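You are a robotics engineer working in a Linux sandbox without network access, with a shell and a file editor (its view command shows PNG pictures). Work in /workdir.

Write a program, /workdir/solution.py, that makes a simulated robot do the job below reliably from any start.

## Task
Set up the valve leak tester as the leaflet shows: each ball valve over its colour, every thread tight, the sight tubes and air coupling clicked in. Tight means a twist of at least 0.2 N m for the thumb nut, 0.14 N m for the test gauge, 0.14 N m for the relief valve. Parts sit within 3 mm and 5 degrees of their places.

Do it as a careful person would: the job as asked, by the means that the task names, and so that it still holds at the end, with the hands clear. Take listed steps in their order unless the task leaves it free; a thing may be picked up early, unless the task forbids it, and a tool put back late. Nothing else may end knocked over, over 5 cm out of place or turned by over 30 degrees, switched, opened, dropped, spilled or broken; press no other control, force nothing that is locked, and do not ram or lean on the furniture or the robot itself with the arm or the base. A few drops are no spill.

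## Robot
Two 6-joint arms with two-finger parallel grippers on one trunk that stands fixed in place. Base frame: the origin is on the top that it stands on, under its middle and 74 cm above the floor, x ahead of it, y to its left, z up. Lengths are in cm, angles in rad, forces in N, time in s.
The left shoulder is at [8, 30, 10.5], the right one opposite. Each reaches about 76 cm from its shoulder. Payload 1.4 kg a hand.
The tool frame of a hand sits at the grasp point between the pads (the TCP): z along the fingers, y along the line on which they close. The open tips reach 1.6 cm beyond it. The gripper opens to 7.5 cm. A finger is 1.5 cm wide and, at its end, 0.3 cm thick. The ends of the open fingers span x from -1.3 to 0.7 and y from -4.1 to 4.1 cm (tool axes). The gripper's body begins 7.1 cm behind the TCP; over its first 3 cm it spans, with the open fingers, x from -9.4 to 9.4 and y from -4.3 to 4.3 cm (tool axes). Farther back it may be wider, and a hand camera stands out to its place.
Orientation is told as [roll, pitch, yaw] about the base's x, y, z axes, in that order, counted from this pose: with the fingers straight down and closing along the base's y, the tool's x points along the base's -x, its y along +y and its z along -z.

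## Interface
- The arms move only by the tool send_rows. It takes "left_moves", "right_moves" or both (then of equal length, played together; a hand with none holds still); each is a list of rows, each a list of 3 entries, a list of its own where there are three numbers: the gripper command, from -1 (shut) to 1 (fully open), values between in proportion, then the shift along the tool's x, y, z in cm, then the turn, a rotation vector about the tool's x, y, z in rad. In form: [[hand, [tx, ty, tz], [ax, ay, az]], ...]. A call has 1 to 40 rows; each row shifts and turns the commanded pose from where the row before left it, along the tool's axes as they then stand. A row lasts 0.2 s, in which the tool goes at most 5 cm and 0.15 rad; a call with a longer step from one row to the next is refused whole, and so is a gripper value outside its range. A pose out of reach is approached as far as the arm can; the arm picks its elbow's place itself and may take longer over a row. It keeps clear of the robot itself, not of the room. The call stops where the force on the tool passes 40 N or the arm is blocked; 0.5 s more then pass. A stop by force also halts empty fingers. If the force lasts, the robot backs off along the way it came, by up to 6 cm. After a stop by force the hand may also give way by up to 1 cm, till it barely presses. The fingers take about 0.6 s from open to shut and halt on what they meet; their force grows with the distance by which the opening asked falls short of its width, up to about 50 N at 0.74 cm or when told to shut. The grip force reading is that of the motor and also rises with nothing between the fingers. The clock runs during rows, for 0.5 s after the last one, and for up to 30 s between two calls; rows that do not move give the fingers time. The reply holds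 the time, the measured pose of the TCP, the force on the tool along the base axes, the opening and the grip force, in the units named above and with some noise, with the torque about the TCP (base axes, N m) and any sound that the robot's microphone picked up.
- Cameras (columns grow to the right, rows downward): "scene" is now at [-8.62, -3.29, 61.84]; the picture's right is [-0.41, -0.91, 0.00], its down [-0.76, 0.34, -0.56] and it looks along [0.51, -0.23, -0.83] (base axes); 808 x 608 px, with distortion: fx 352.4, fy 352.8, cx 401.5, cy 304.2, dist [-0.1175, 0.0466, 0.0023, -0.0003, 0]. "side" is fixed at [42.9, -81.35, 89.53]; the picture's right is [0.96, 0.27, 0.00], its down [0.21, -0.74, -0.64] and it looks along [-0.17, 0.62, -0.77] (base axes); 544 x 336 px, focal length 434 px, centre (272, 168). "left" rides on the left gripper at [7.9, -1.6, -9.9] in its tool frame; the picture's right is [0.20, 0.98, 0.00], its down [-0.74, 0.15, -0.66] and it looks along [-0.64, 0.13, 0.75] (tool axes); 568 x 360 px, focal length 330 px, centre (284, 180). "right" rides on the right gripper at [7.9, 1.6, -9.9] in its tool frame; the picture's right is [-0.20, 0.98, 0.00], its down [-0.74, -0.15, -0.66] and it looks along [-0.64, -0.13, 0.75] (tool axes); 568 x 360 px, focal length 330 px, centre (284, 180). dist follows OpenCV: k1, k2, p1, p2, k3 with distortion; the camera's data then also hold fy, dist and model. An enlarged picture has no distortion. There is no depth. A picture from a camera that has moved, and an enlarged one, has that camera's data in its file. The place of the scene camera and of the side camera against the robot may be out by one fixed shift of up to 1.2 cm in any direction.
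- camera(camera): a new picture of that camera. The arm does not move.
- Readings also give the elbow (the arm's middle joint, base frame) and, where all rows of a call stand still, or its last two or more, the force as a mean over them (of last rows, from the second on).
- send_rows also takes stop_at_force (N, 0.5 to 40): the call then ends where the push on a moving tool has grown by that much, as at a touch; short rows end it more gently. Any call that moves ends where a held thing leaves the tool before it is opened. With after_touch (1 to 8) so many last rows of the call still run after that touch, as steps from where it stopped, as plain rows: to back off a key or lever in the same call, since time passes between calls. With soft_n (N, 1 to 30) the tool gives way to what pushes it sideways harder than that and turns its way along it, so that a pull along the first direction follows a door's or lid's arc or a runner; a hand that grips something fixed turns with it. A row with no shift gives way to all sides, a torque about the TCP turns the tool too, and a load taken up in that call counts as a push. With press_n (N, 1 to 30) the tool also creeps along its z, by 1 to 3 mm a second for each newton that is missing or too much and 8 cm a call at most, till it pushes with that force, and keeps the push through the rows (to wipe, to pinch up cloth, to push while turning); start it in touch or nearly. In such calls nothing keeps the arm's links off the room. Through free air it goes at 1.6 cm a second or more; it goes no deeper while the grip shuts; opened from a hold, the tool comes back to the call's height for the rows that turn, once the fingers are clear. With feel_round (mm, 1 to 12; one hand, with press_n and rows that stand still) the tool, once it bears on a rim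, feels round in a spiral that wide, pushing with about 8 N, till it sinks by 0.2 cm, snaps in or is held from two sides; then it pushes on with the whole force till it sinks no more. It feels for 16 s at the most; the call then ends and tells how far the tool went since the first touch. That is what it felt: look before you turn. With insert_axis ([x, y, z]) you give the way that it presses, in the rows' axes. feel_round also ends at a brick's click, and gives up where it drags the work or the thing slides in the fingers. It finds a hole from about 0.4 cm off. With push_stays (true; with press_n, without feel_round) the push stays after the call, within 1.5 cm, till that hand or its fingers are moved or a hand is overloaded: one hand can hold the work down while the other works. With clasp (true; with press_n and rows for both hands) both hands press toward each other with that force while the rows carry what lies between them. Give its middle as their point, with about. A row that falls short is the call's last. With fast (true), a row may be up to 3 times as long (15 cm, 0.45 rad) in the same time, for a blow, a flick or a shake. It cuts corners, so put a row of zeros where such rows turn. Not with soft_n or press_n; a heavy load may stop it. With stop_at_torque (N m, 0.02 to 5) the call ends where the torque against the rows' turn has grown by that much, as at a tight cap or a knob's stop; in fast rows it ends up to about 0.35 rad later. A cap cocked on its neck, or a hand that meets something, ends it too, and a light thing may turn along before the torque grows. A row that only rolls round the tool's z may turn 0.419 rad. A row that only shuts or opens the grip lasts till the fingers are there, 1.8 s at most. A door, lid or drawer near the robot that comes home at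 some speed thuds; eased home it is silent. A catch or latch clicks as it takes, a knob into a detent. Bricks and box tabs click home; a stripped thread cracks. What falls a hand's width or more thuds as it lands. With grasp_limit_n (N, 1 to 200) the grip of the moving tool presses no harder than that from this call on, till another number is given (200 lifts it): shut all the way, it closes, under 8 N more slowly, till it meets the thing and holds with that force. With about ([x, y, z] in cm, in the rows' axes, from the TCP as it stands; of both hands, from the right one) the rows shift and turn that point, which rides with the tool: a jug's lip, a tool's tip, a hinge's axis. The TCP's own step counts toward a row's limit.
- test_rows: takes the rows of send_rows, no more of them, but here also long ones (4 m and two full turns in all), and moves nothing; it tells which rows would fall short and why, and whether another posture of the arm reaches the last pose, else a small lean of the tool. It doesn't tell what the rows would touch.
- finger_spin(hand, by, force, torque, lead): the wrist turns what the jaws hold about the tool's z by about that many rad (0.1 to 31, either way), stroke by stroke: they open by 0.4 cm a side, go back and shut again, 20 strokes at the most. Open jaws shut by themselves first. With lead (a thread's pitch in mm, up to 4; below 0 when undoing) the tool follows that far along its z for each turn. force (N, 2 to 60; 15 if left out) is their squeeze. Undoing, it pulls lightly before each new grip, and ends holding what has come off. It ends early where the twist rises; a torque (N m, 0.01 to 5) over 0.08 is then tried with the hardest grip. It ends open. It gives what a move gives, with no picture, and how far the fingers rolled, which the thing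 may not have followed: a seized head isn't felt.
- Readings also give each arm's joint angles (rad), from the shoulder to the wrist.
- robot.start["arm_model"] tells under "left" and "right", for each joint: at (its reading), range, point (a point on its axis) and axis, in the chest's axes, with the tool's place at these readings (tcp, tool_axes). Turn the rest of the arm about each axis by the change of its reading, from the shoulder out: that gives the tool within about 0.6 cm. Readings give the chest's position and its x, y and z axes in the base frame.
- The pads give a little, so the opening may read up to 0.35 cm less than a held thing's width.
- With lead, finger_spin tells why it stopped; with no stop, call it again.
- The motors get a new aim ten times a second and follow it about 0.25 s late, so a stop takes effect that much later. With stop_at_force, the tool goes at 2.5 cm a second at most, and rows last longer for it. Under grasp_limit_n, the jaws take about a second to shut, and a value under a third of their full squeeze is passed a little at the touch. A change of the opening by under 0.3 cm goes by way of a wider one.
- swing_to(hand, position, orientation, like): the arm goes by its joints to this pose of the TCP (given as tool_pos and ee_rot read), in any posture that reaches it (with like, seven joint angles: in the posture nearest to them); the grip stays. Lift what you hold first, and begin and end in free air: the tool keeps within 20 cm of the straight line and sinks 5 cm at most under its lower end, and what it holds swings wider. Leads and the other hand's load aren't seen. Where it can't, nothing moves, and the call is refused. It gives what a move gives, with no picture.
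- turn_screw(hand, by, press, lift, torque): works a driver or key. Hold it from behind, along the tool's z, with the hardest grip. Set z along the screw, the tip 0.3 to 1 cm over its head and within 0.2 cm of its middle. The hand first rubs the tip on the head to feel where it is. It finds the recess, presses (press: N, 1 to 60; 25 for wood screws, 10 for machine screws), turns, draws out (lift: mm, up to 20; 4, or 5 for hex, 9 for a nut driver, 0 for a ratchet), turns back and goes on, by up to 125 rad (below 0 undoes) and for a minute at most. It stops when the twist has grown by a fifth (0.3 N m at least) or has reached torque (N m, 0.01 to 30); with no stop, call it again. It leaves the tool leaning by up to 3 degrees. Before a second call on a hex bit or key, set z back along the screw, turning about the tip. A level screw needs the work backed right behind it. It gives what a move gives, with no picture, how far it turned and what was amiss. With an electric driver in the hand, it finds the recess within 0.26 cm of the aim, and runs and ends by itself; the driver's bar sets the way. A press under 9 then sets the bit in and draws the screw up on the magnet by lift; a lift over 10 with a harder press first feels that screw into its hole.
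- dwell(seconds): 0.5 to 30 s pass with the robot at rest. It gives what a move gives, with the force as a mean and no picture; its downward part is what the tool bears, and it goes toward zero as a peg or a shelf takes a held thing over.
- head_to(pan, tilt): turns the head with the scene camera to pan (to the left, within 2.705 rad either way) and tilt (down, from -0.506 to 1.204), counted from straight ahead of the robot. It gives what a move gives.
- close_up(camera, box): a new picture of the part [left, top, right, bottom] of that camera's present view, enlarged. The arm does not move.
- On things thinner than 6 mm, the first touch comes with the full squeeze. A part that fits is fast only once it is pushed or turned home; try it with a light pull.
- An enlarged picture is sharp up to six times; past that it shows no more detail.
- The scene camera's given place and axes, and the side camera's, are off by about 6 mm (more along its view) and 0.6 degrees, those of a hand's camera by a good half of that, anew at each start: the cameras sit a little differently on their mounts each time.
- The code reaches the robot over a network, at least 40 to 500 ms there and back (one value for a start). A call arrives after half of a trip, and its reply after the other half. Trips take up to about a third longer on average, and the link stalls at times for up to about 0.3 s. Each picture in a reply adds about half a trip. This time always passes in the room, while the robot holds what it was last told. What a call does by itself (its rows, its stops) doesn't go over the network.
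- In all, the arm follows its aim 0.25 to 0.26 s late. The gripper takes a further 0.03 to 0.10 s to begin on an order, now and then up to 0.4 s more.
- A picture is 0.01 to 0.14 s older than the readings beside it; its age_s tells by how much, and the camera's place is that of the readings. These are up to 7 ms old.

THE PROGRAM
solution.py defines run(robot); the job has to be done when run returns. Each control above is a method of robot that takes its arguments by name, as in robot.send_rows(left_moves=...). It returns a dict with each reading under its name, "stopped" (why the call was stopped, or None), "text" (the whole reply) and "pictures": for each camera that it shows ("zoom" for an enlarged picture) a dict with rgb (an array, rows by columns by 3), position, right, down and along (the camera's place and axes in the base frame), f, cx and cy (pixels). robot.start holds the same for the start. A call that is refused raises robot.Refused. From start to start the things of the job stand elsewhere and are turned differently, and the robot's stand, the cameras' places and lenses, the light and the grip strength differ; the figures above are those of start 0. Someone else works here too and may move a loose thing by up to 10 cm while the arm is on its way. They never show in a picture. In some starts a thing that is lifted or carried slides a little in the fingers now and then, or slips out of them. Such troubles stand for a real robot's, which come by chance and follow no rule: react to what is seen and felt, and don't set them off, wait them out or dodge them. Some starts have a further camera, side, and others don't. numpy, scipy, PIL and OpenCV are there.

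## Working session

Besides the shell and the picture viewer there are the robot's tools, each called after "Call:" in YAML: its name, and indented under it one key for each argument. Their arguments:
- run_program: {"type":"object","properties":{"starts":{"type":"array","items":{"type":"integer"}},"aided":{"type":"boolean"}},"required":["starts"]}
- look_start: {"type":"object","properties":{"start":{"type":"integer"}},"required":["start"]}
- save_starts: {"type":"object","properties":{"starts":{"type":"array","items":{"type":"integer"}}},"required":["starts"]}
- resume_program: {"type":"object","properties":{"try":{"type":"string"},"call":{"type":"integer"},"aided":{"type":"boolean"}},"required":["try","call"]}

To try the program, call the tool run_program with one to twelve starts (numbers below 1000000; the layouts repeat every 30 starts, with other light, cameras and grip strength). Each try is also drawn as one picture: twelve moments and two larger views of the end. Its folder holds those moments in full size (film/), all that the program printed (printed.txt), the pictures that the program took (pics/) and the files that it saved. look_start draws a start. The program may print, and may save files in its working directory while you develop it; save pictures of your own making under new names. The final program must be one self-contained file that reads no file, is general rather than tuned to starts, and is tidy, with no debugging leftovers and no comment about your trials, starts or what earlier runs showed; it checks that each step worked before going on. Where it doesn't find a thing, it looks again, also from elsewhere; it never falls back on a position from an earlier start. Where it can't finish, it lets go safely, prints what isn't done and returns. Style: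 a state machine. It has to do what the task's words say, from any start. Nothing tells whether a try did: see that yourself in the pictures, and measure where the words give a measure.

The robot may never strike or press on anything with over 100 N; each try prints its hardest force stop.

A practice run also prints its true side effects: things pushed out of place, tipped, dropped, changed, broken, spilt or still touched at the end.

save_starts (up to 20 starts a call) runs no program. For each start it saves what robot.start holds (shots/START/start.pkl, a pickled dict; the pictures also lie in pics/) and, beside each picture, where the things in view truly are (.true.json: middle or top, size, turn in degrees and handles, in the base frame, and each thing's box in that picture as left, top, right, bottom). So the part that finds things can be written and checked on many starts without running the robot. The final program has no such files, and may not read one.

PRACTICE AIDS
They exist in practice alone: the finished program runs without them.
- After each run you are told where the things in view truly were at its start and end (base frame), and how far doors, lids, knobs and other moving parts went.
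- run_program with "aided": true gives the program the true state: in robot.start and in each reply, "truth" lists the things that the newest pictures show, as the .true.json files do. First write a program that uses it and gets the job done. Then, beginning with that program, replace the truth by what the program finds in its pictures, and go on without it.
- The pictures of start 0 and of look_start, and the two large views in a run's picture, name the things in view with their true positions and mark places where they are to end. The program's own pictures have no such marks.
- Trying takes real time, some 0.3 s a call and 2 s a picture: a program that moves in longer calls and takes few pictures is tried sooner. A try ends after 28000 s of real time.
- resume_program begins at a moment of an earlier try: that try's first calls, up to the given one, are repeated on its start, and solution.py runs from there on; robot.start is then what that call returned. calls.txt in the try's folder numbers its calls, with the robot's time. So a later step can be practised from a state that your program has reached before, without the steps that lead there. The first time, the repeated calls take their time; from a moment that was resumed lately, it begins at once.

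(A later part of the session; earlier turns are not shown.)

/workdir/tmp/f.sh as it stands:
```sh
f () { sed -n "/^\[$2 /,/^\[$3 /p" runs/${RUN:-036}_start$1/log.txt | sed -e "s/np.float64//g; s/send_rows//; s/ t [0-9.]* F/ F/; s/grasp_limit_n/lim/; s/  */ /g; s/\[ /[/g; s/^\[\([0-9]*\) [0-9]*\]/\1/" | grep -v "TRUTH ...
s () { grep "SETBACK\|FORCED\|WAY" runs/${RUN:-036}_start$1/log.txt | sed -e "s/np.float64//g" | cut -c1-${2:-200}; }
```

```bash
cd /workdir; cat src/f_arm.py; cat src/a_head.py | head -60
```

```text
# ---------------------------------------------------------------- the arm

FULL_OPENING = 7.5
FINGERTIP = 1.78
POST = np.array([(0, 0, 2, 5.5), (0, 0, 8, 5.2), (-1, 0, 13, 3), (-2.5, 0, 17, 3), (-4, 0, 21, 3), (-6, 0, 25, 3)])


class Setback(Exception):
    """A step did not work; the state machine decides what to do about it."""


def box_distance(points, low, high):
    outside = np.maximum(np.array(low) - points, points - np.array(high))
    return norm(outside.clip(0)) + outside.max(-1).clip(None, 0)


def between(start, end, share):
    turn = turn_of(start[:3, :3].T @ end[:3, :3])
    return frame(start[:3, 3] + share * (end[:3, 3] - start[:3, 3]), start[:3, :3] @ rot(share * turn))


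def halted(reply):
    return bool(reply.get('stopped')) or 'out of reach' in reply['text']


class Arm:
    """Moves the true tool pose.  Each joint is led by the amount that friction makes it lag."""
    JOINT_MARGIN = .05

    def __init__(self, robot, hand, world):
        self.robot, self.hand, self.kinematics = robot, hand, Kinematics(hand)
        self.reading = robot.start
        self.joints = self.kinematics.from_reading(self.read('joint angles'))
        self.given_mount = inverse(self.kinematics.forward(self.joints)) @ View.given_pose(robot.start['pictures'][hand])
        self.tool = Tool(world, self.kinematics, self.joints)
        self.camera = Node(world, 'hand camera', self.tool, self.given_mount, (.3, .3, .3, .005, .005, .005))
        self.fingers = {side: Node(world, 'finger', self.tool, frame(), FIXED, finger_shape(side)) for side in (-1, 1)}
        self.links = [Node(world, name, None, frame(), FIXED) for name in ('upper arm', 'forearm')]
        self.lag, self.sides = np.zeros(6), np.zeros(6)
        self.lag_scale = np.ones((2, 6))
        self.load, self.load_point = 0., np.zeros(3)
        self.aim, self.aim_known = self.joints, False
        self.width, self.rows, self.last_leg = FULL_OPENING, [], np.zeros(6)
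        self.sounds = ''
        self.take(robot.start)

    def read(self, name):
        return self.reading[f'{self.hand}_{name}']

    def take(self, reply):
        """Takes over the readings of a reply."""
        self.reading = reply
        self.sounds += ''.join(line for line in reply['text'].splitlines() if line.startswith('heard'))
        self.aim_known &= not halted(reply)
        self.joints = self.kinematics.from_reading(self.read('joint angles'))
        self.tool.set_joints(self.joints, self.sides)
        for side, finger in self.fingers.items():
            finger.put(self.tool, frame([0, side * self.read('opening') / 2, 0]), (0, .03, 0, 0, 0, 0))
        for link, balls in zip(self.links, self.balls(self.pose())):
            link.shape = Balls(balls)
        if self.aim_known:
            self.lag += self.aim - self.aim_for(self.joints)
        else:
            self.aim = self.aim_for(self.joints)
        self.planned = self.pose()
        return reply

    def last_heard(self):
        """Whether a catch has last been heard to take ('snap') or to let go ('pop')."""
        heard = [sound for sound in ('snap', 'pop') if sound in self.sounds]
        return max(heard, key=self.sounds.rfind, default=None)

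    def pose(self):
        return self.tool.pose()

    def aim_for(self, joints):
        """The command that holds these joint angles against friction and the upward force on the tool."""
        return joints + self.lag - self.kinematics.yielding(joints, self.load, self.load_point)

    def balls(self, pose):
        """The room that the arm takes up, below and beyond its elbow."""
        tool, (base, shoulder, elbow, pitch, wrist, _), _ = self.kinematics.chain(self.kinematics.solve(pose))
        hand = np.c_[apply(tool, [(-4, -6, -8), (-4, 0, -8), (-4, 6, -8), (-2, -3, -3), (-2, 3, -3), (7, 0, -11)]),
                     (4.5, 5, 4.5, 3.5, 3.5, 3.5)]
        return (np.vstack([np.linspace([*base[:2], 1, 4.6], [*shoulder, 5.3], 5), np.linspace([*shoulder, 4], [*elbow, 6.5], 9)]),
                np.vstack([np.linspace([*elbow, 7], [*pitch, 6], 8), np.linspace([*pitch, 6], [*wrist, 6], 3), hand]))

    def reaches(self, pose, margin=JOINT_MARGIN):
        return self.kinematics.margin(self.tool.joints_for(pose, np.zeros(6))) > margin

    def leaned(self, pose):
        """The pose, with the fingers leaning outward or inward as little as brings it within reach."""
        hinge = rot_z(self.kinematics.solve(pose)[0])[:, 1]
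        for lean in sorted(np.arange(-20, 48) * .025, key=lambda lean: abs(lean - .001)):
            candidate = frame(pose[:3, 3], rot(-lean * hinge) @ pose[:3, :3])
            if self.reaches(candidate):
                return candidate
        raise Setback('a place is out of reach')

    def corners(self, opening):
        """The outermost points of the fingers, and of the gripper's body and camera, in the tool's frame."""
        fingers = [(x, side * (opening / 2 + y), z) for side in (-1, 1)
                   for x, y, z in ((.56, .3, FINGERTIP), (-.46, .2, FINGERTIP), (-1.7, .4, .5), (-4.8, 1, -3))]
        body = [(x, side * (3.2 + .83 * opening), -5.7) for side in (-1, 0, 1) for x in (-8.7, .1)]
        return np.array(fingers), np.array(body + [(8.7, -1.9 * self.kinematics.side, -11.1)])

    def body_gap(self, pose, opening, balls):
        """The least distance of the gripper's body and camera from these balls."""
        points, half = apply(inverse(pose), balls[:, :3]), 3.2 + .83 * opening
        body = box_distance(points, (-8.7, -half, -12), (.1, half, -5.7))
        camera = norm(points - [7.7, -1.9 * self.kinematics.side, -12]) - 1.3
        return (np.minimum(body, camera) - balls[:, 3]).min()

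    def robot_gap(self, pose, opening):
        base, shoulder, elbow = self.kinematics.chain(self.kinematics.solve(pose))[1][:3]
        own = np.vstack([np.linspace(base * [1, 1, 0], base + 3.7 * UP, 6), np.linspace(shoulder, elbow, 10)])
        return self.body_gap(pose, opening, np.vstack([np.c_[own, np.full(len(own), 5.15)], POST]))

    def finger_gap(self, pose, opening, points):
        points = apply(inverse(pose), points)
        return min(((points - [0, side * opening / 2, 0]) @ planes[:, :3].T + planes[:, 3]).max(1).min()
                   for side, finger in self.fingers.items() for planes in finger.shape.blocks)

    def usual_lag(self, joints):
        return np.array([6, 4 + 1.6 * abs(self.kinematics.weight_torques(joints)[1]), 14, 9, 6, 9]) / 1000

    def row(self, shift=(0, 0, 0), turn=(0, 0, 0)):
        return [float(2 * self.width / FULL_OPENING - 1), [float(x) for x in shift], [float(x) for x in turn]]

    def plan(self, poses, speed=1.):
        """Queues the rows of one leg through these poses, starting and ending softly."""
        if not self.aim_known:
            self.regain_aim()
        stations, sides = [self.joints], self.sides
        for pose in poses:
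            sides = np.clip(sides + (self.tool.joints_for(pose, sides) - stations[-1]) / .004, -1, 1)
            stations.append(self.tool.joints_for(pose, sides))
        stations = np.array(stations)
        if min(self.kinematics.margin(joints) for joints in stations[1:]) < 0:
            raise Setback('a place is out of reach')
        lengths = [0.]
        for start, end in zip(stations, stations[1:]):
            _, origins, axes = self.kinematics.chain((start + end) / 2)
            tool = self.kinematics.forward((start + end) / 2)[:3, 3]
            shift, turn = (end - start) @ np.cross(axes, tool - origins), (end - start) @ axes
            lengths.append(lengths[-1] + max(norm(shift) / 3.8, norm(turn) / .13, np.abs(end - start).max() / .16, 1e-6))
        count = 2
        while True:
            steps = speed * np.minimum(np.minimum(np.arange(1, count + 1) / 2.5, (np.arange(count, 0, -1) / 4) ** 1.5), 1)
            if steps.sum() >= lengths[-1]:
                break
            count += 1
        for length in np.cumsum(steps) / steps.sum() * lengths[-1]:
            self.step_to(np.array([np.interp(length, lengths, column) for column in stations.T]))
        self.sides, self.last_leg, self.planned = sides, stations[-1] - stations[-2], poses[-1]

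    def step_to(self, joints):
        change = joints - self.joints
        most = self.usual_lag(joints) * self.lag_scale[(change > 0).astype(int), range(6)]
        wanted = np.sign(change) * most - self.lag
        self.lag = self.lag + wanted * np.clip(20 * np.abs(change) / (np.abs(wanted) + 1e-9), 0, 1)
        start, end = self.kinematics.forward(self.aim), self.kinematics.forward(self.aim_for(joints))
        whole = inverse(start) @ end
        count = int(max(norm(whole[:3, 3]) / 4.9, norm(turn_of(whole[:3, :3])) / .147)) + 1
        for index in range(count):
            part = inverse(between(start, end, index / count)) @ between(start, end, (index + 1) / count)
            self.rows.append(self.row(part[:3, 3], turn_of(part[:3, :3])))
        self.joints, self.aim = joints, self.aim_for(joints)

    def plan_line(self, pose, speed=1., lean=False):
        count = int(norm(pose[:3, 3] - self.planned[:3, 3]) / 1.5) + 1
        poses = [between(self.planned, pose, (index + 1) / count) for index in range(count)]
        self.plan([self.leaned(step) for step in poses] if lean else poses, speed)

    def send(self, free=True, **options):
        """Plays the queued rows; from a move through free air it learns how far each joint lags."""
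        rows, self.rows, goal = self.rows + [self.row()], [], self.planned
        for first in range(0, len(rows), 40):
            reply = self.robot.send_rows(**{f'{self.hand}_moves': rows[first:first + 40]}, **options)
            if halted(reply):
                self.take(reply)
                return False
        self.take(reply)
        if free and norm(self.miss(goal)) > .5:
            self.aim_known = False
        if self.aim_known and free:
            for joint in np.flatnonzero(np.abs(self.last_leg) > .004):
                way = int(self.last_leg[joint] > 0)
                seen = self.lag[joint] * (2 * way - 1) / self.usual_lag(self.joints)[joint]
                self.lag_scale[way, joint] += .4 * (np.clip(seen, .2, 2.2) - self.lag_scale[way, joint])
        self.last_leg = np.zeros(6)
        return True

    def go(self, free=True):
        if not self.send(free):
            raise Setback('the arm was stopped on its way')

    def regain_aim(self):
        """After a stop or a wide miss the commanded pose is in doubt; a swing on the spot sets it anew."""
        self.lag = np.clip(self.lag, -self.usual_lag(self.joints), self.usual_lag(self.joints))
        self.aim = np.clip(self.aim_for(self.joints), Kinematics.LOW + .01, Kinematics.HIGH - .01)
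        pose = self.kinematics.forward(self.aim)
        angles = Rotation.from_matrix(pose[:3, :3] @ FINGERS_DOWN).as_euler('xyz')
        self.aim_known = True
        try:
            self.take(self.robot.swing_to(hand=self.hand, position=pose[:3, 3].tolist(), orientation=angles.tolist()))
        except self.robot.Refused:
            self.lag = np.zeros(6)
            self.aim = self.aim_for(self.joints)

    def miss(self, pose, point=(0, 0, FINGERTIP)):
        return apply(self.pose(), point) - apply(pose, point)

    def settle(self, pose, tolerance=.15, point=(0, 0, FINGERTIP)):
        """Corrects until a point of the tool is where the pose puts it."""
        for _ in range(3):
            if norm(self.miss(pose, point) * [1, 1, .4]) < tolerance:
                break
            self.plan([pose], .15)
            self.go(free=False)
            if norm(self.miss(pose, point)) > 1.2:
                raise Setback('something is in the way')

    def set_width(self, width, **options):
        self.width, self.rows = width, []
        self.take(self.robot.send_rows(**{f'{self.hand}_moves': [self.row()]}, **options))
        return self.read('opening')

    def plan_load(self, load, rows=4):
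        """Queues rows that build up a downward push (or take up a weight, if below 0) where the tool stands."""
        if not self.aim_known:
            self.regain_aim()
        for self.load in np.linspace(self.load, load, rows + 1)[1:]:
            self.step_to(self.joints)
"""Sets up the valve leak tester: valves, clamp plate, thumb nuts, fittings, sight tubes.

Lengths are in cm, angles in rad, forces in N.  Every thing has a small edge and colour
model.  A Kalman filter fits these models to the pictures and, along with the places of
the things, learns how far the arm and its camera are from what the motors read.
"""
from dataclasses import dataclass
from itertools import product

import cv2
import numpy as np
from scipy.optimize import linear_sum_assignment
from scipy.spatial import ConvexHull
from scipy.spatial.transform import Rotation

PI = np.pi
UP = np.array([0., 0., 1.])
FINGERS_DOWN = np.diag([-1., 1., -1.])


# ---------------------------------------------------------------- frames

def rot(vector):
    return cv2.Rodrigues(np.asarray(vector, float))[0]


def rot_x(angle):
    return rot([angle, 0, 0])


def rot_y(angle):
    return rot([0, angle, 0])


def rot_z(angle):
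    return rot([0, 0, angle])


def turn_of(matrix):
    return Rotation.from_matrix(matrix).as_rotvec()


def frame(place=(0, 0, 0), axes=np.eye(3)):
    pose = np.eye(4)
    pose[:3, :3], pose[:3, 3] = axes, place
    return pose


def inverse(pose):
    return frame(-pose[:3, :3].T @ pose[:3, 3], pose[:3, :3].T)


def apply(pose, points):
    return np.asarray(points, float) @ pose[:3, :3].T + pose[:3, 3]


def shifted(pose, step):
    return frame(pose[:3, 3] + step, pose[:3, :3])
```

```bash
cd /workdir; . tmp/f.sh; s 92 | head -30; f 92 255 375 220
```

```text
[35 69] FORCED DROP ball valve 1 3 17
[36 72] SETBACK Setback('the arm was stopped on its way') ['carry:2012', 'travel:1659', 'go:1139']
[49 98] WAY lean 0.815 at [25.7 60.4  2.5] grip 0.000 1.300 tool tilt -0.340 cost 0 rest False 2s
[271 562] SETBACK Setback('the arm was stopped on its way') ['carry:2012', 'travel:1659', 'go:1139']
[287 595] WAY lean 7.192 at [38.  51.6  0.1] grip 17.189 2.750 tool tilt 10.000 cost 11.228 rest False 3s
[306 631] SETBACK Setback('the nut is not seen to sit well') ['let_go:2066']
[334 692] WAY lean 3.761 at [16.2 22.5  0. ] grip 5.730 2.750 tool tilt 2.489 cost 32.159 rest False 3s
[355 735] SETBACK Setback('the nut is not seen on its seat') ['run_down:2085', 'reach_round:1897']
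[366 760] SETBACK Setback('the nut is not seen on its seat') ['run_down:2085', 'reach_round:1897']
[377 784] SETBACK Setback('the nut is not seen on its seat') ['run_down:2085', 'reach_round:1897']
[388 809] SETBACK Setback('the nut is not seen on its seat') ['run_down:2085', 'reach_round:1897']
[399 833] SETBACK Setback('the nut is not seen on its seat') ['run_down:2085', 'reach_round:1897']
[410 857] SETBACK Setback('the nut is not seen on its seat') ['run_down:2085', 'reach_round:1897']
[421 882] SETBACK Setback('the nut is not seen on its seat') ['run_down:2085', 'reach_round:1897']
[432 906] SETBACK Setback('the nut is not seen on its seat') ['run_down:2085', 'reach_round:1897']
[443 930] SETBACK Setback('the nut is not seen on its seat') ['run_down:2085', 'reach_round:1897']
[454 954] SETBACK Setback('the nut is not seen on its seat') ['run_down:2085', 'reach_round:1897']
[465 979] SETBACK Setback('the nut is not seen on its seat') ['run_down:2085', 'reach_round:1897']
[476 1003] SETBACK Setback('the nut is not seen on its seat') ['run_down:2085', 'reach_round:1897']
255 33 F [1.1, 2.1, 0.6] M [-0.01, -0.01, 0.02] o 4.100 0.000
255 miss [-0.07 -0.36 -0.27] deg [-0.6 -0. -0.4] lag [-7 -2 -10 15 1 22] at [25.8 47.6 6.5]
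256 fit 97 manifold 9 0.850 rate [0.85 0.9 207. ] moved [0.02 0.04 0.02] 0.1s
256 SEATED 0.085 [-13.814 0.003 1.585] 0.015
257 1 {'lim': 14} F [0.2, 1.3, 0.0] M [0.08, -0.05, 0.0] o 2.740 16.000
258 29 F [1.6, 3.3, 0.0] M [-0.21, 0.08, 0.07] o 2.740 15.700
258 miss [-0.04 0.1 -0.37] deg [1. -0.1 -0.1] lag [-3 3 -21 25 -6 -5] at [25.8 48. 6.4]
259 1 F [0.6, 0.4, -0.1] M [-0.02, 0.01, -0.03] o 4.130 0.100
260 29 F [1.1, 2.3, 0.1] M [0.04, 0.02, 0.0] o 4.130 0.100
260 miss [-0.13 -0.56 -0.34] deg [-0.5 -0.1 -0.2] lag [-4 7 -21 18 1 17] at [25.7 47.4 6.3]
261 fit 98 manifold 9 0.840 rate [0.84 0.89 210. ] moved [0.03 -0.01 -0.01] 0.2s
261 SEATED 0.028 [-13.814 0.001 1.528] 0.015
261 STATE place thumb nut 2
262 swing_to F [-2.3, -0.9, -1.3] M [0.05, -0.02, 0.02] o 4.130 0.000
263 20 F [4.4, 3.0, 0.8] M [-0.04, 0.06, 0.05] o 4.130 0.000
263 miss [0.1 -0.24 -0.23] deg [-0.1 0.4 -0.2] lag [-3 -11 5 -6 4 -4] at [43.4 56.5 3.8]
264 fit 99 nut 1 0.870 rate [0.87 0.98 58. ] moved [-0.07 0.04 -0.2 ] 0.1s
264 STATE pick_up thumb nut 2
265 6 F [2.2, 1.4, 1.7] M [0.01, 0.06, -0.01] o 4.130 0.000
265 miss [-0.08 -0.06 -0.3 ] deg [-0.3 0.2 0. ] lag [3 16 -1 -2 1 -2] at [43.2 56.7 1.8]
266 fit 100 nut 1 0.880 rate [0.88 0.96 58. ] moved [-0.04 0.09 -0.04] 0.1s
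267 4 F [-1.5, -0.3, -1.1] M [-0.05, -0.04, -0.02] o 4.130 0.000
267 miss [0.04 0.1 0.09] deg [-0.1 -0. 0.2] lag [3 -9 -5 3 8 -4] at [43.3 56.9 2.1]
268 1 {'lim': 30.0} F [-1.7, -2.3, 0.4] M [0.02, -0.05, 0.01] o 2.660 25.600
269 7 F [-1.6, -2.4, -1.9] M [0.0, -0.07, 0.0] o 2.660 26.300
269 miss [-0.01 -0.01 -0.17] deg [-0.1 0.2 0. ] lag [3 -9 -15 9 4 -4] at [43.2 57. 4.5]
270 fit 101 nut 1 0.780 rate [0.48 0.99 52. ] moved [0. 0. 0.] 0.1s
270 fit 101 nut 1 0.790 rate [0.48 0.99 52. ] moved [0. 0. 0.] 0.1s
270 fit 101 nut 1 0.780 rate [0.78 1. 52. ] moved [-0.05 0.08 -0.01] 0.0s
270 fit 101 manifold 9 0.000 rate [0.54 1. 6. ] moved [0. 0. 0.] 0.0s
270 STATE carry thumb nut 2
271 25 F [-3.6, -0.5, -1.9] M [-0.06, -0.04, -0.01] o 0.100 0.100 stopped in row 15 (left hand): the held thing left the tool; the commanded pose is now the measured one
271 miss [15.78 13.55 0. ] deg [-0.7 -1.4 65.3] lag [-8 -2 3 10 6 -3] at [41.5 33.8 9.7]
271 SETBACK Setback('the arm was stopped on its way') ['carry:2012', 'travel:1659', 'go:1139']
271 STATE recover thumb nut 2
272 dwell {'seconds': 1} F [-3.6, -1.4, -1.1] M [-0.05, 0.02, -0.03] o 0.100 0.000
273 1 F [-2.1, -0.8, -0.3] M [-0.02, -0.01, -0.03] o 4.090 0.100
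274 swing_to F [1.1, 1.1, 0.1] M [-0.04, -0.03, -0.05] o 4.090 0.000
275 5 F [-4.5, -1.0, -1.9] M [0.04, -0.06, -0.03] o 4.090 0.100
275 miss [0.06 -0.03 -0.17] deg [-0.2 0.2 0.9] lag [4 12 -17 11 -4 2] at [41.7 34. 12.4]
275 STATE search thumb nut 2
276 11 F [2.6, 1.4, 0.2] M [0.05, -0.04, 0.05] o 7.490 0.100
276 miss [0.06 -0.36 -0.23] deg [-0.2 0.6 0. ] lag [1 -15 8 6 -4 -12] at [37.9 33.2 14.3]
277 fit 102 manifold 9 0.810 rate [0.81 1. 70. ] moved [-0.1 -0.13 -0.01] 0.1s
278 RECOGNISE nut [38.1 51.3 1. ] [(0.73, 179, [38.2, 51.8, 0.4]), (0.72, 1, [38.2, 51.8, -0.1]), (0.71, 2, [38.1, 51.6, 0.1]), (0.71, 1, [38.2, 51.8, -0.1])] 2s
278 STATE study thumb nut 2
279 16 F [-2.3, -2.5, -1.0] M [0.0, -0.02, -0.02] o 7.490 0.100
279 miss [-0.07 0.19 -0.22] deg [-0.1 0.4 0.5] lag [-1 10 -13 -3 2 14] at [36.6 51. 10.3]
280 fit 107 manifold 9 0.800 rate [0.8 0.8 114. ] moved [-0.05 0. 0.01] 0.1s
281 RECOGNISE nut [38.2 51.8 0.4] [(0.69, 8, [38.1, 51.6, 0.0]), (0.68, 9, [38.1, 51.6, 0.1]), (0.67, 178, [38.1, 51.7, 0.5]), (0.67, 19, [38.1, 51.9, -0.4])] 3s
282 20 F [0.1, 1.3, -1.1] M [0.02, 0.01, 0.02] o 7.490 0.000
282 miss [-0.03 -0.15 -0.23] deg [-0.4 0.4 0.2] lag [-3 -15 4 0 -3 -11] at [36.7 50.5 10.3]
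283 fit 112 manifold 9 0.900 rate [0.9 1. 63. ] moved [-0.08 0. -0.07] 0.1s
284 RECOGNISE nut [38.1 51.6 0.1] [(0.65, 8, [38.1, 51.6, 0.1]), (0.63, 11, [38.0, 51.6, 0.3]), (0.63, 17, [38.5, 51.5, -0.4]), (0.62, 18, [38.4, 51.5, -0.4])] 3s
285 15 F [-1.5, -1.3, -0.3] M [0.02, -0.01, -0.04] o 7.490 0.000
285 miss [0.04 0.2 -0.12] deg [0.1 0.2 0.3] lag [0 7 -6 6 4 12] at [36.7 50.9 10.4]
286 fit 117 manifold 9 0.000 rate [0.86 1. 6. ] moved [0. 0. 0.] 0.0s
287 RECOGNISE nut [38.1 51.6 0.1] [(0.67, 10, [38.0, 51.6, 0.1]), (0.66, 18, [38.2, 51.9, -0.5]), (0.65, 9, [38.0, 51.6, 0.1]), (0.65, 8, [38.0, 51.6, 0.1])] 2s
287 STATE place thumb nut 2
287 WAY lean 7.192 at [38. 51.6 0.1] grip 17.189 2.750 tool tilt 10.000 cost 11.228 rest False 3s
288 1 F [-0.6, -1.3, -0.3] M [-0.01, -0.02, -0.04] o 7.490 0.100
288 miss [-0. -0. -0.04] deg [-0. 0. 0.] lag [0 6 -6 6 4 12] at [36.7 50.9 10.3]
289 1 F [-1.4, -0.5, 0.1] M [0.02, 0.02, -0.04] o 4.190 0.000
290 10 F [0.1, 0.2, 2.0] M [-0.03, 0.03, -0.05] o 4.190 0.000
290 miss [0.16 0.08 -0.02] deg [0.2 -0.2 0.7] lag [-4 9 5 1 4 2] at [38. 51.5 3.7]
291 fit 122 nut 1 0.680 rate [0.68 0.99 58. ] moved [0.15 0.16 -0.01] 0.0s
291 STATE pick_up thumb nut 2
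292 8 F [-1.0, 0.5, 3.7] M [-0.1, -0.01, -0.06] o 4.190 0.100
292 miss [0.08 -0.03 0.32] deg [0.4 -0.2 -0.5] lag [0 19 4 -4 3 -4] at [38. 51.4 2. ]
293 fit 123 nut 1 0.610 rate [0.61 0.99 58. ] moved [0.02 0.01 0.09] 0.0s
294 1 {'lim': 30.0} F [0.0, 0.6, 4.3] M [-0.1, 0.0, 0.01] o 2.660 29.200
295 7 F [-0.9, -0.7, -2.8] M [0.03, -0.07, -0.01] o 2.660 28.900
295 miss [-0.12 -0.13 -0.29] deg [-0.2 0.5 -0. ] lag [2 -15 -15 7 1 -5] at [37.9 51.3 4.2]
296 fit 124 nut 1 0.620 rate [0.48 1. 52. ] moved [0. 0. 0.] 0.0s
296 fit 124 nut 1 0.690 rate [0.48 1. 52. ] moved [0. 0. 0.] 0.0s
296 fit 124 nut 1 0.690 rate [0.69 1. 48. ] moved [0.18 0.26 -0.09] 0.1s
296 fit 124 manifold 9 0.000 rate [0.25 1. 8. ] moved [0. 0. 0.] 0.0s
296 STATE carry thumb nut 2
297 20 F [3.3, -1.4, 0.9] M [0.03, -0.03, 0.03] o 2.650 27.400
297 miss [-0.02 -0.16 -0.02] deg [0.1 0.2 0.2] lag [2 -12 7 7 -7 -18] at [25.3 20.4 9.9]
298 fit 125 nut 1 0.640 rate [0.63 1. 46. ] moved [0. 0. 0.] 0.0s
298 fit 125 nut 1 0.640 rate [0.63 1. 46. ] moved [0. 0. 0.] 0.0s
298 fit 125 nut 1 0.640 rate [0.64 1. 46. ] moved [0.04 -0.03 -0.05] 0.0s
298 fit 125 manifold 9 0.780 rate [0.78 1. 230. ] moved [0.11 -0.25 -0.07] 0.1s
298 STATE align thumb nut 2
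299 4 F [0.3, -0.2, 1.6] M [0.02, 0.01, 0.02] o 2.650 27.500
299 miss [-0.05 0.01 -0.15] deg [0.2 0.3 0. ] lag [4 3 3 -4 -8 -13] at [25.3 20.6 9.1]
299 OFF 2.150 [-0.056 0.012 2. ] lean 0.008 held [0.067 0.019 2.792]
300 fit 126 nut 1 0.640 rate [0.64 0.98 46. ] moved [0. 0. 0.] 0.0s
300 fit 126 nut 1 0.640 rate [0.64 0.98 46. ] moved [0. 0. 0.] 0.0s
300 fit 126 nut 1 0.640 rate [0.64 0.98 46. ] moved [0. 0. 0.] 0.0s
300 fit 126 manifold 9 0.780 rate [0.78 1. 227. ] moved [-0.03 -0. -0.01] 0.1s
300 STATE insert thumb nut 2
301 4 F [1.0, -0.6, 1.4] M [0.05, 0.0, 0.02] o 2.650 27.200
301 miss [-0.03 0.02 -0.07] deg [0.1 0.1 -0.3] lag [3 -10 4 -4 -7 -5] at [25.3 20.6 8.3]
301 OFF 1.333 [-0.035 0.022 1.264] lean 0.005 held [0.063 0.022 2.791]
302 4 F [1.4, 0.5, 6.9] M [-0.01, 0.04, -0.01] o 2.650 27.400
302 miss [-0.03 -0.05 0.27] deg [-0. 0.1 0.5] lag [4 6 15 -16 -8 4] at [25.3 20.5 7.9]
302 OFF 0.614 [-0.027 -0.049 0.88 ] lean 0.004 held [0.063 0.022 2.791]
303 3 F [1.0, -1.0, 7.4] M [-0.03, -0.01, 0.06] o 2.650 26.800
303 miss [0.02 -0.03 0.39] deg [-0.1 -0.1 0.2] lag [2 8 18 -18 -6 -16] at [25.3 20.5 8. ]
303 OFF 0.500 [0.025 -0.034 0.895] lean 0.003 held [0.063 0.022 2.791]
303 STATE let_go thumb nut 2
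304 1 F [0.0, 0.2, 0.2] M [0.02, 0.02, -0.02] o 4.150 0.000
305 5 F [-0.4, -0.3, -2.2] M [0.01, -0.06, 0.04] o 4.150 0.000
305 miss [0.09 0.05 0.1 ] deg [-0.1 -0.4 -0.7] lag [0 -4 -13 7 -5 -4] at [25.4 20.6 10.1]
306 fit 127 manifold 10 0.670 rate [0.67 0.59 270. ] moved [0.05 -0.04 -0.01] 0.1s
306 SEATED inf [13.781 0.079 2.265] 0.004
306 SETBACK Setback('the nut is not seen to sit well') ['let_go:2066']
306 STATE recover thumb nut 2
307 dwell {'seconds': 1} F [0.8, -0.2, -1.7] M [-0.03, -0.05, 0.03] o 4.150 0.000
308 swing_to F [-0.1, -0.7, -1.5] M [0.02, -0.04, 0.01] o 4.150 0.100
309 5 F [-1.4, 1.2, -2.1] M [0.02, -0.01, 0.0] o 4.150 0.100
309 miss [0.01 -0.06 0.17] deg [-0.1 -0.1 -0.2] lag [2 7 -8 3 -3 -2] at [25.3 20.6 13.2]
309 STATE verify thumb nut 2
310 14 F [-2.8, 0.8, -1.9] M [-0.02, 0.0, -0.01] o 7.500 0.000
310 miss [0.07 -0.06 0. ] deg [-0.1 -0.1 0.3] lag [3 8 -11 5 4 10] at [30.3 18.1 10.5]
311 fit 128 manifold 10 0.770 rate [0.77 0.75 607. ] moved [-0.06 -0.14 -0.1 ] 0.2s
311 fit 128 manifold 10 0.780 rate [0.78 0.75 607. ] moved [0. 0. -0.] 0.2s
311 SEATED inf [13.805 0.023 2.197] 0.001
312 20 F [1.7, -1.4, 1.3] M [-0.01, -0.01, 0.04] o 7.500 0.100
312 miss [0.03 0. 0.06] deg [-0.2 -0.2 -0.3] lag [-5 -4 5 4 4 -3] at [25.8 20.3 10.6]
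313 fit 129 manifold 10 0.000 rate [0.41 0.32 162. ] moved [0. 0. 0.] 0.1s
313 fit 129 manifold 10 0.000 rate [0.41 0.32 162. ] moved [0. 0. 0.] 0.1s
313 fit 129 nut 1 0.000 rate [0.24 0. 58. ] moved [0. 0. 0.] 0.1s
313 SEATED inf [13.8 0.03 2.2 ] 0.000
314 8 F [-1.5, 2.1, -1.4] M [0.03, 0.04, -0.01] o 7.500 0.100
314 miss [-0.03 0.05 -0.06] deg [0.1 -0.2 0.4] lag [-2 9 -16 0 2 5] at [23.4 16.6 10.4]
315 fit 130 manifold 10 0.000 rate [0.34 0.36 158. ] moved [0. 0. 0.] 0.1s
315 fit 130 manifold 10 0.000 rate [0.34 0.36 158. ] moved [0. 0. 0.] 0.1s
315 fit 130 nut 1 0.000 rate [0.16 0. 58. ] moved [0. 0. 0.] 0.1s
315 SEATED inf [13.8 0.03 2.2 ] 0.000
315 STATE search thumb nut 2
316 8 F [-0.6, -0.5, -1.6] M [0.04, -0.08, 0.01] o 7.500 0.100
316 miss [0.01 0.01 -0.02] deg [-0.3 0.2 -0.3] lag [-3 -6 -14 6 0 2] at [25.8 20.3 14.5]
317 fit 131 manifold 9 0.790 rate [0.79 1. 94. ] moved [-0.03 -0.08 -0.04] 0.1s
318 fit 132 manifold 9 0.660 rate [0.66 0.81 353. ] moved [0. 0. -0.] 0.3s
319 RECOGNISE nut [16.4 22.4 1. ] [(0.66, 55, [16.9, 22.7, -0.3]), (0.65, 6, [16.6, 22.5, -0.2]), (0.64, 60, [16.6, 22.5, 0.3]), (0.64, 5, [16.6, 22.5, -0.2])] 2s
319 STATE study thumb nut 2
320 18 F [0.5, -1.8, 1.0] M [0.05, 0.03, -0.03] o 7.500 0.100
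320 miss [0.02 0.16 0.1 ] deg [0.1 0.1 0. ] lag [-5 -3 7 -10 4 17] at [18. 18.1 10.6]
321 fit 137 manifold 9 0.770 rate [0.77 0.92 372. ] moved [-0.09 -0.11 -0.09] 0.2s
322 RECOGNISE nut [16.9 22.7 -0.3] [(0.69, 8, [16.4, 22.4, 0.2]), (0.67, 5, [16.4, 22.4, 0.1]), (0.66, 8, [16.4, 22.4, 0.2]), (0.66, 48, [16.6, 22.6, 0.2])] 2s
323 15 F [1.9, -0.8, 2.2] M [0.0, -0.01, 0.03] o 7.500 0.000
323 miss [0.13 0.02 0. ] deg [0. -0.4 -0. ] lag [1 -2 5 -2 0 -3] at [23.1 29.5 10.5]
324 fit 142 manifold 9 0.800 rate [0.8 0.95 386. ] moved [0.01 0. -0. ] 0.2s
325 RECOGNISE nut [16.4 22.4 0.2] [(0.71, 2, [16.3, 22.2, 0.1]), (0.7, 1, [16.3, 22.2, 0.2]), (0.7, 3, [16.3, 22.1, 0.1]), (0.68, 38, [16.3, 22.0, 0.1])] 2s
326 11 F [2.2, 1.0, 1.2] M [0.01, 0.0, -0.01] o 7.500 0.000
326 miss [-0.04 -0.14 -0.07] deg [-0.4 0. 0.4] lag [-3 0 1 10 -1 6] at [15.6 22.8 10.4]
327 fit 147 manifold 9 0.750 rate [0.75 0.87 375. ] moved [-0.07 -0.06 -0.04] 0.2s
328 RECOGNISE nut [16.7 22.2 -1.1] [(0.67, 8, [16.4, 22.3, 0.2]), (0.67, 8, [16.4, 22.3, 0.2]), (0.65, 8, [16.4, 22.4, 0.2]), (0.64, 14, [16.5, 22.3, 0.2])] 2s
329 15 F [2.2, -0.3, 1.1] M [-0.02, -0.01, 0.05] o 7.500 0.100
329 miss [-0.13 0.02 0.06] deg [0.1 0.4 -0.1] lag [2 -6 8 -1 5 -4] at [27.3 24.9 10.6]
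330 fit 152 manifold 9 0.820 rate [0.82 1. 227. ] moved [0.01 -0.1 -0.02] 0.1s
331 RECOGNISE nut [16.4 22.3 0.2] [(0.76, 178, [16.2, 22.3, 0.8]), (0.75, 178, [16.2, 22.3, 0.8]), (0.71, 39, [16.0, 22.0, -0.0]), (0.65, 47, [15.9, 22.1, -0.0])] 3s
332 27 F [0.9, -0.2, 0.4] M [0.02, 0.0, -0.02] o 7.500 0.000
332 miss [-0.26 -0.09 -0.13] deg [-0.3 0.6 -0.1] lag [1 -6 -1 5 0 12] at [25.7 20.7 10.4]
333 fit 157 manifold 9 0.820 rate [0.82 0.95 550. ] moved [0.03 -0.05 -0.01] 0.2s
334 RECOGNISE nut [16.3 22.4 0.4] [(0.72, 4, [16.2, 22.5, 0.0]), (0.7, 35, [16.2, 22.4, 0.5]), (0.69, 2, [16.2, 22.4, 0.1]), (0.69, 1, [16.2, 22.4, 0.1])] 2s
334 STATE place thumb nut 2
334 WAY lean 3.761 at [16.2 22.5 0. ] grip 5.730 2.750 tool tilt 2.489 cost 32.159 rest False 3s
335 1 F [-0.7, -0.7, -1.9] M [0.0, -0.04, -0.02] o 7.500 0.200
335 miss [-0.02 0.06 0.04] deg [0. -0. 0.1] lag [0 -4 -1 5 0 10] at [25.7 20.7 10.4]
336 1 F [0.4, -0.4, 0.2] M [0.0, -0.01, 0.0] o 4.100 0.000
337 21 F [-0.6, -1.1, 1.6] M [0.0, 0.03, 0.01] o 4.100 0.000
337 miss [0.14 -0.1 0.07] deg [-0.1 -0.4 -0.4] lag [1 5 9 -5 3 -1] at [16.3 22.3 3.6]
338 fit 162 finger 2 0.680 rate [0.68 1. 258. ] moved [0. 0. -0.] 0.1s
338 fit 162 nut 1 0.740 rate [0.74 0.99 58. ] moved [0.38 -0.18 0.15] 0.0s
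338 STATE pick_up thumb nut 2
339 7 F [0.5, 2.7, 9.4] M [-0.17, 0.07, -0.02] o 4.090 0.100
339 miss [-0.04 -0.08 0.41] deg [0.1 0.1 0.2] lag [2 8 22 -28 6 2] at [16.3 22.2 2.1]
340 fit 163 finger 2 0.660 rate [0.66 1. 258. ] moved [0. 0.01 -0. ] 0.1s
340 fit 163 nut 1 0.720 rate [0.72 1. 58. ] moved [0.02 -0.09 0.03] 0.0s
341 1 {'lim': 30.0} F [-0.5, -0.2, 7.9] M [-0.03, -0.01, 0.01] o 2.680 26.500
342 7 F [-1.2, 0.5, -3.2] M [-0.09, 0.01, 0.01] o 2.680 27.300
342 miss [0.11 0.12 0.05] deg [0.4 -0.1 0.1] lag [0 -7 -10 4 10 1] at [16.5 22. 4.6]
343 fit 164 nut 1 0.720 rate [0.57 0.96 52. ] moved [0. 0. 0.] 0.0s
343 fit 164 nut 1 0.700 rate [0.57 0.96 52. ] moved [0. 0. 0.] 0.1s
343 fit 164 nut 1 0.720 rate [0.72 0.99 51. ] moved [0.03 0.01 0.04] 0.0s
343 fit 164 manifold 9 0.730 rate [0.73 0.76 223. ] moved [-0.05 -0. -0.03] 0.1s
343 STATE carry thumb nut 2
344 19 F [-0.3, -1.5, 1.6] M [0.02, 0.05, 0.03] o 2.680 27.200
344 miss [-0.03 -0.13 -0.07] deg [0. 0.2 0.2] lag [6 3 15 -12 -7 -9] at [25.6 20.2 9.8]
345 fit 165 nut 1 0.710 rate [0.71 0.92 51. ] moved [0. 0. 0.] 0.0s
345 fit 165 nut 1 0.710 rate [0.71 0.92 51. ] moved [0. 0. 0.] 0.0s
345 fit 165 nut 1 0.710 rate [0.71 0.92 51. ] moved [-0. -0.01 -0.01] 0.0s
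345 fit 165 manifold 9 0.810 rate [0.81 0.94 145. ] moved [0.05 -0.09 -0.06] 0.1s
345 STATE align thumb nut 2
346 4 F [1.4, -1.6, 0.6] M [0.02, 0.07, 0.07] o 2.680 27.200
346 miss [-0.11 0.06 -0.16] deg [0.1 0.3 0.1] lag [1 -9 9 -10 7 -5] at [25.5 20.4 8.9]
346 OFF 2.150 [-0.116 0.06 1.99 ] lean 0.009 held [0.169 0.007 2.63 ]
347 fit 166 nut 1 0.710 rate [0.71 0.88 51. ] moved [0. 0. 0.] 0.0s
347 fit 166 nut 1 0.720 rate [0.71 0.88 51. ] moved [0. 0. 0.] 0.0s
347 fit 166 nut 1 0.710 rate [0.71 0.88 51. ] moved [-0. 0. -0.] 0.0s
347 fit 166 manifold 9 0.810 rate [0.81 1. 146. ] moved [0.03 -0. 0. ] 0.1s
348 4 F [2.7, -0.9, 1.0] M [0.0, 0.06, -0.02] o 2.680 27.000
348 miss [-0.03 -0.05 -0.13] deg [0. 0. 0.3] lag [-1 -9 8 -6 6 3] at [25.6 20.3 8.8]
348 STATE insert thumb nut 2
349 4 F [-0.5, 0.4, 1.0] M [0.03, 0.08, 0.01] o 2.680 26.600
349 miss [-0.06 -0.03 -0.21] deg [0. 0.3 -0.1] lag [2 5 7 -7 -4 -3] at [25.6 20.3 7.9]
349 OFF 1.168 [-0.064 -0.028 0.958] lean 0.008 held [0.172 0.005 2.633]
350 4 F [0.4, -1.1, 7.6] M [0.04, 0.08, -0.05] o 2.680 27.000
350 miss [-0.05 0.03 0.36] deg [0.1 0.3 0.1] lag [1 6 26 -30 7 10] at [25.6 20.4 7.8]
350 OFF 0.500 [-0.058 0.03 0.861] lean 0.008 held [0.172 0.005 2.633]
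350 STATE let_go thumb nut 2
351 1 F [0.2, -1.6, 1.5] M [0.01, 0.06, -0.04] o 4.180 0.000
352 5 F [0.0, 0.1, -2.2] M [-0.03, -0.03, 0.01] o 4.180 0.000
352 miss [-0.04 0.03 -0.06] deg [0. -0. 0.2] lag [1 -5 -17 8 6 7] at [25.6 20.4 9.3]
353 fit 167 manifold 10 0.780 rate [0.78 1. 194. ] moved [0.01 -0.13 -0.06] 0.1s
353 SEATED 0.513 [13.67 0.039 2.013] 0.009
353 STATE run_down thumb nut 2
354 28 F [0.6, -0.2, 2.5] M [-0.01, 0.04, -0.04] o 4.180 0.000
354 miss [0.11 -0.13 -0.06] deg [-0.3 -0.1 0. ] lag [1 7 9 -6 8 11] at [25.8 20.3 8.9]
355 fit 168 manifold 10 0.780 rate [0.78 0.92 500. ] moved [-0.02 -0.06 -0.03] 0.2s
355 SEATED inf [13.66 0.018 2.034] 0.011
355 SETBACK Setback('the nut is not seen on its seat') ['run_down:2085', 'reach_round:1897']
355 STATE recover thumb nut 2
356 dwell {'seconds': 1} F [0.2, 0.2, 2.1] M [-0.02, 0.04, -0.02] o 4.180 0.000
357 swing_to F [0.2, 0.7, 0.8] M [-0.01, 0.06, -0.01] o 4.180 0.100
358 5 F [-0.7, 1.1, -0.8] M [-0.04, -0.03, -0.04] o 4.180 0.100
358 miss [0.01 -0.13 0.05] deg [-0.1 -0.3 -0.4] lag [6 -3 -14 10 6 -3] at [25.8 20.2 11.9]
358 STATE verify thumb nut 2
359 11 F [-0.7, 1.2, -1.2] M [-0.01, 0.03, 0.02] o 7.480 0.000
359 miss [0.27 -0.16 0.02] deg [0. -0.1 -0.1] lag [-1 3 -2 -9 4 -5] at [30.6 18. 10.5]
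360 fit 169 manifold 10 0.800 rate [0.8 0.89 594. ] moved [-0.02 -0.07 -0.06] 0.3s
360 fit 169 manifold 10 0.810 rate [0.81 0.88 594. ] moved [0. 0. -0.] 0.3s
360 SEATED inf [13.756 -0.045 2.063] 0.006
361 20 F [1.3, -1.0, 0.7] M [-0.02, -0.01, 0.01] o 7.480 0.100
361 miss [0.01 0.07 -0.07] deg [0.3 0.5 0.3] lag [-7 -16 17 1 3 -6] at [25.8 20.3 10.4]
362 fit 170 manifold 10 0.780 rate [0.78 1. 174. ] moved [0.01 -0.05 -0.02] 0.1s
362 fit 170 manifold 10 0.780 rate [0.78 1. 174. ] moved [0. 0. 0.] 0.1s
362 SEATED 0.272 [13.728 -0.059 1.772] 0.004
362 STATE run_down thumb nut 2
363 1 F [2.2, -0.5, 1.4] M [0.01, -0.04, 0.02] o 7.480 0.000
363 miss [0.02 0.04 -0. ] deg [0.1 -0. 0.1] lag [-7 -16 17 1 3 -6] at [25.8 20.4 10.4]
364 1 F [1.7, -1.3, 0.9] M [0.0, -0.02, 0.04] o 4.180 0.000
365 29 F [0.3, -0.4, 2.0] M [-0.02, 0.02, -0.01] o 4.180 0.100
365 miss [-0.16 -0.14 0.04] deg [-0.3 -0.1 -0.1] lag [5 13 8 -8 -2 6] at [25.4 20.2 8.8]
366 fit 171 manifold 10 0.780 rate [0.78 0.92 489. ] moved [0.01 -0.05 -0.05] 0.2s
366 SEATED inf [13.736 -0.057 1.757] 0.006
366 SETBACK Setback('the nut is not seen on its seat') ['run_down:2085', 'reach_round:1897']
366 STATE recover thumb nut 2
367 dwell {'seconds': 1} F [-0.2, -0.5, 0.7] M [0.02, 0.02, 0.01] o 4.180 0.100
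368 swing_to F [-0.7, -0.8, 1.0] M [0.02, 0.07, -0.04] o 4.180 0.100
369 5 F [-1.9, -0.2, -1.5] M [0.01, -0.02, -0.02] o 4.180 0.000
369 miss [-0.08 0.08 -0.02] deg [-0. -0. 0.1] lag [2 -3 -13 7 -2 8] at [25.3 20.4 11.8]
369 STATE verify thumb nut 2
370 11 F [-2.8, 1.5, -1.1] M [0.03, 0.03, 0.03] o 7.480 0.000
370 miss [0.06 -0.1 0. ] deg [0.1 0.1 0.2] lag [-2 4 -6 -12 4 -11] at [30.3 18. 10.5]
371 fit 172 manifold 10 0.800 rate [0.8 0.91 609. ] moved [-0.02 -0.05 -0.04] 0.2s
371 fit 172 manifold 10 0.800 rate [0.8 0.91 609. ] moved [0. 0. -0.] 0.2s
371 SEATED inf [13.777 -0.018 1.763] 0.003
372 20 F [1.3, 0.4, 1.1] M [-0.02, 0.02, 0.04] o 7.480 0.000
372 miss [-0.13 0.15 -0.05] deg [-0. 0.4 -0. ] lag [-9 -8 8 3 3 -1] at [25.6 20.4 10.5]
373 fit 173 manifold 10 0.780 rate [0.78 0.96 176. ] moved [-0. -0.07 -0.02] 0.1s
373 fit 173 manifold 10 0.780 rate [0.78 0.96 176. ] moved [-0. -0. 0.] 0.1s
373 SEATED 0.223 [13.752 -0.042 1.723] 0.004
373 STATE run_down thumb nut 2
374 1 F [2.6, 0.1, 1.1] M [0.03, -0.01, 0.03] o 7.480 0.100
374 miss [0.01 0.06 -0.02] deg [0.1 -0. 0.1] lag [-9 -8 8 3 3 -1] at [25.6 20.5 10.4]
375 1 F [1.5, -0.6, 0.5] M [0.01, -0.03, 0.02] o 4.180 0.200
```

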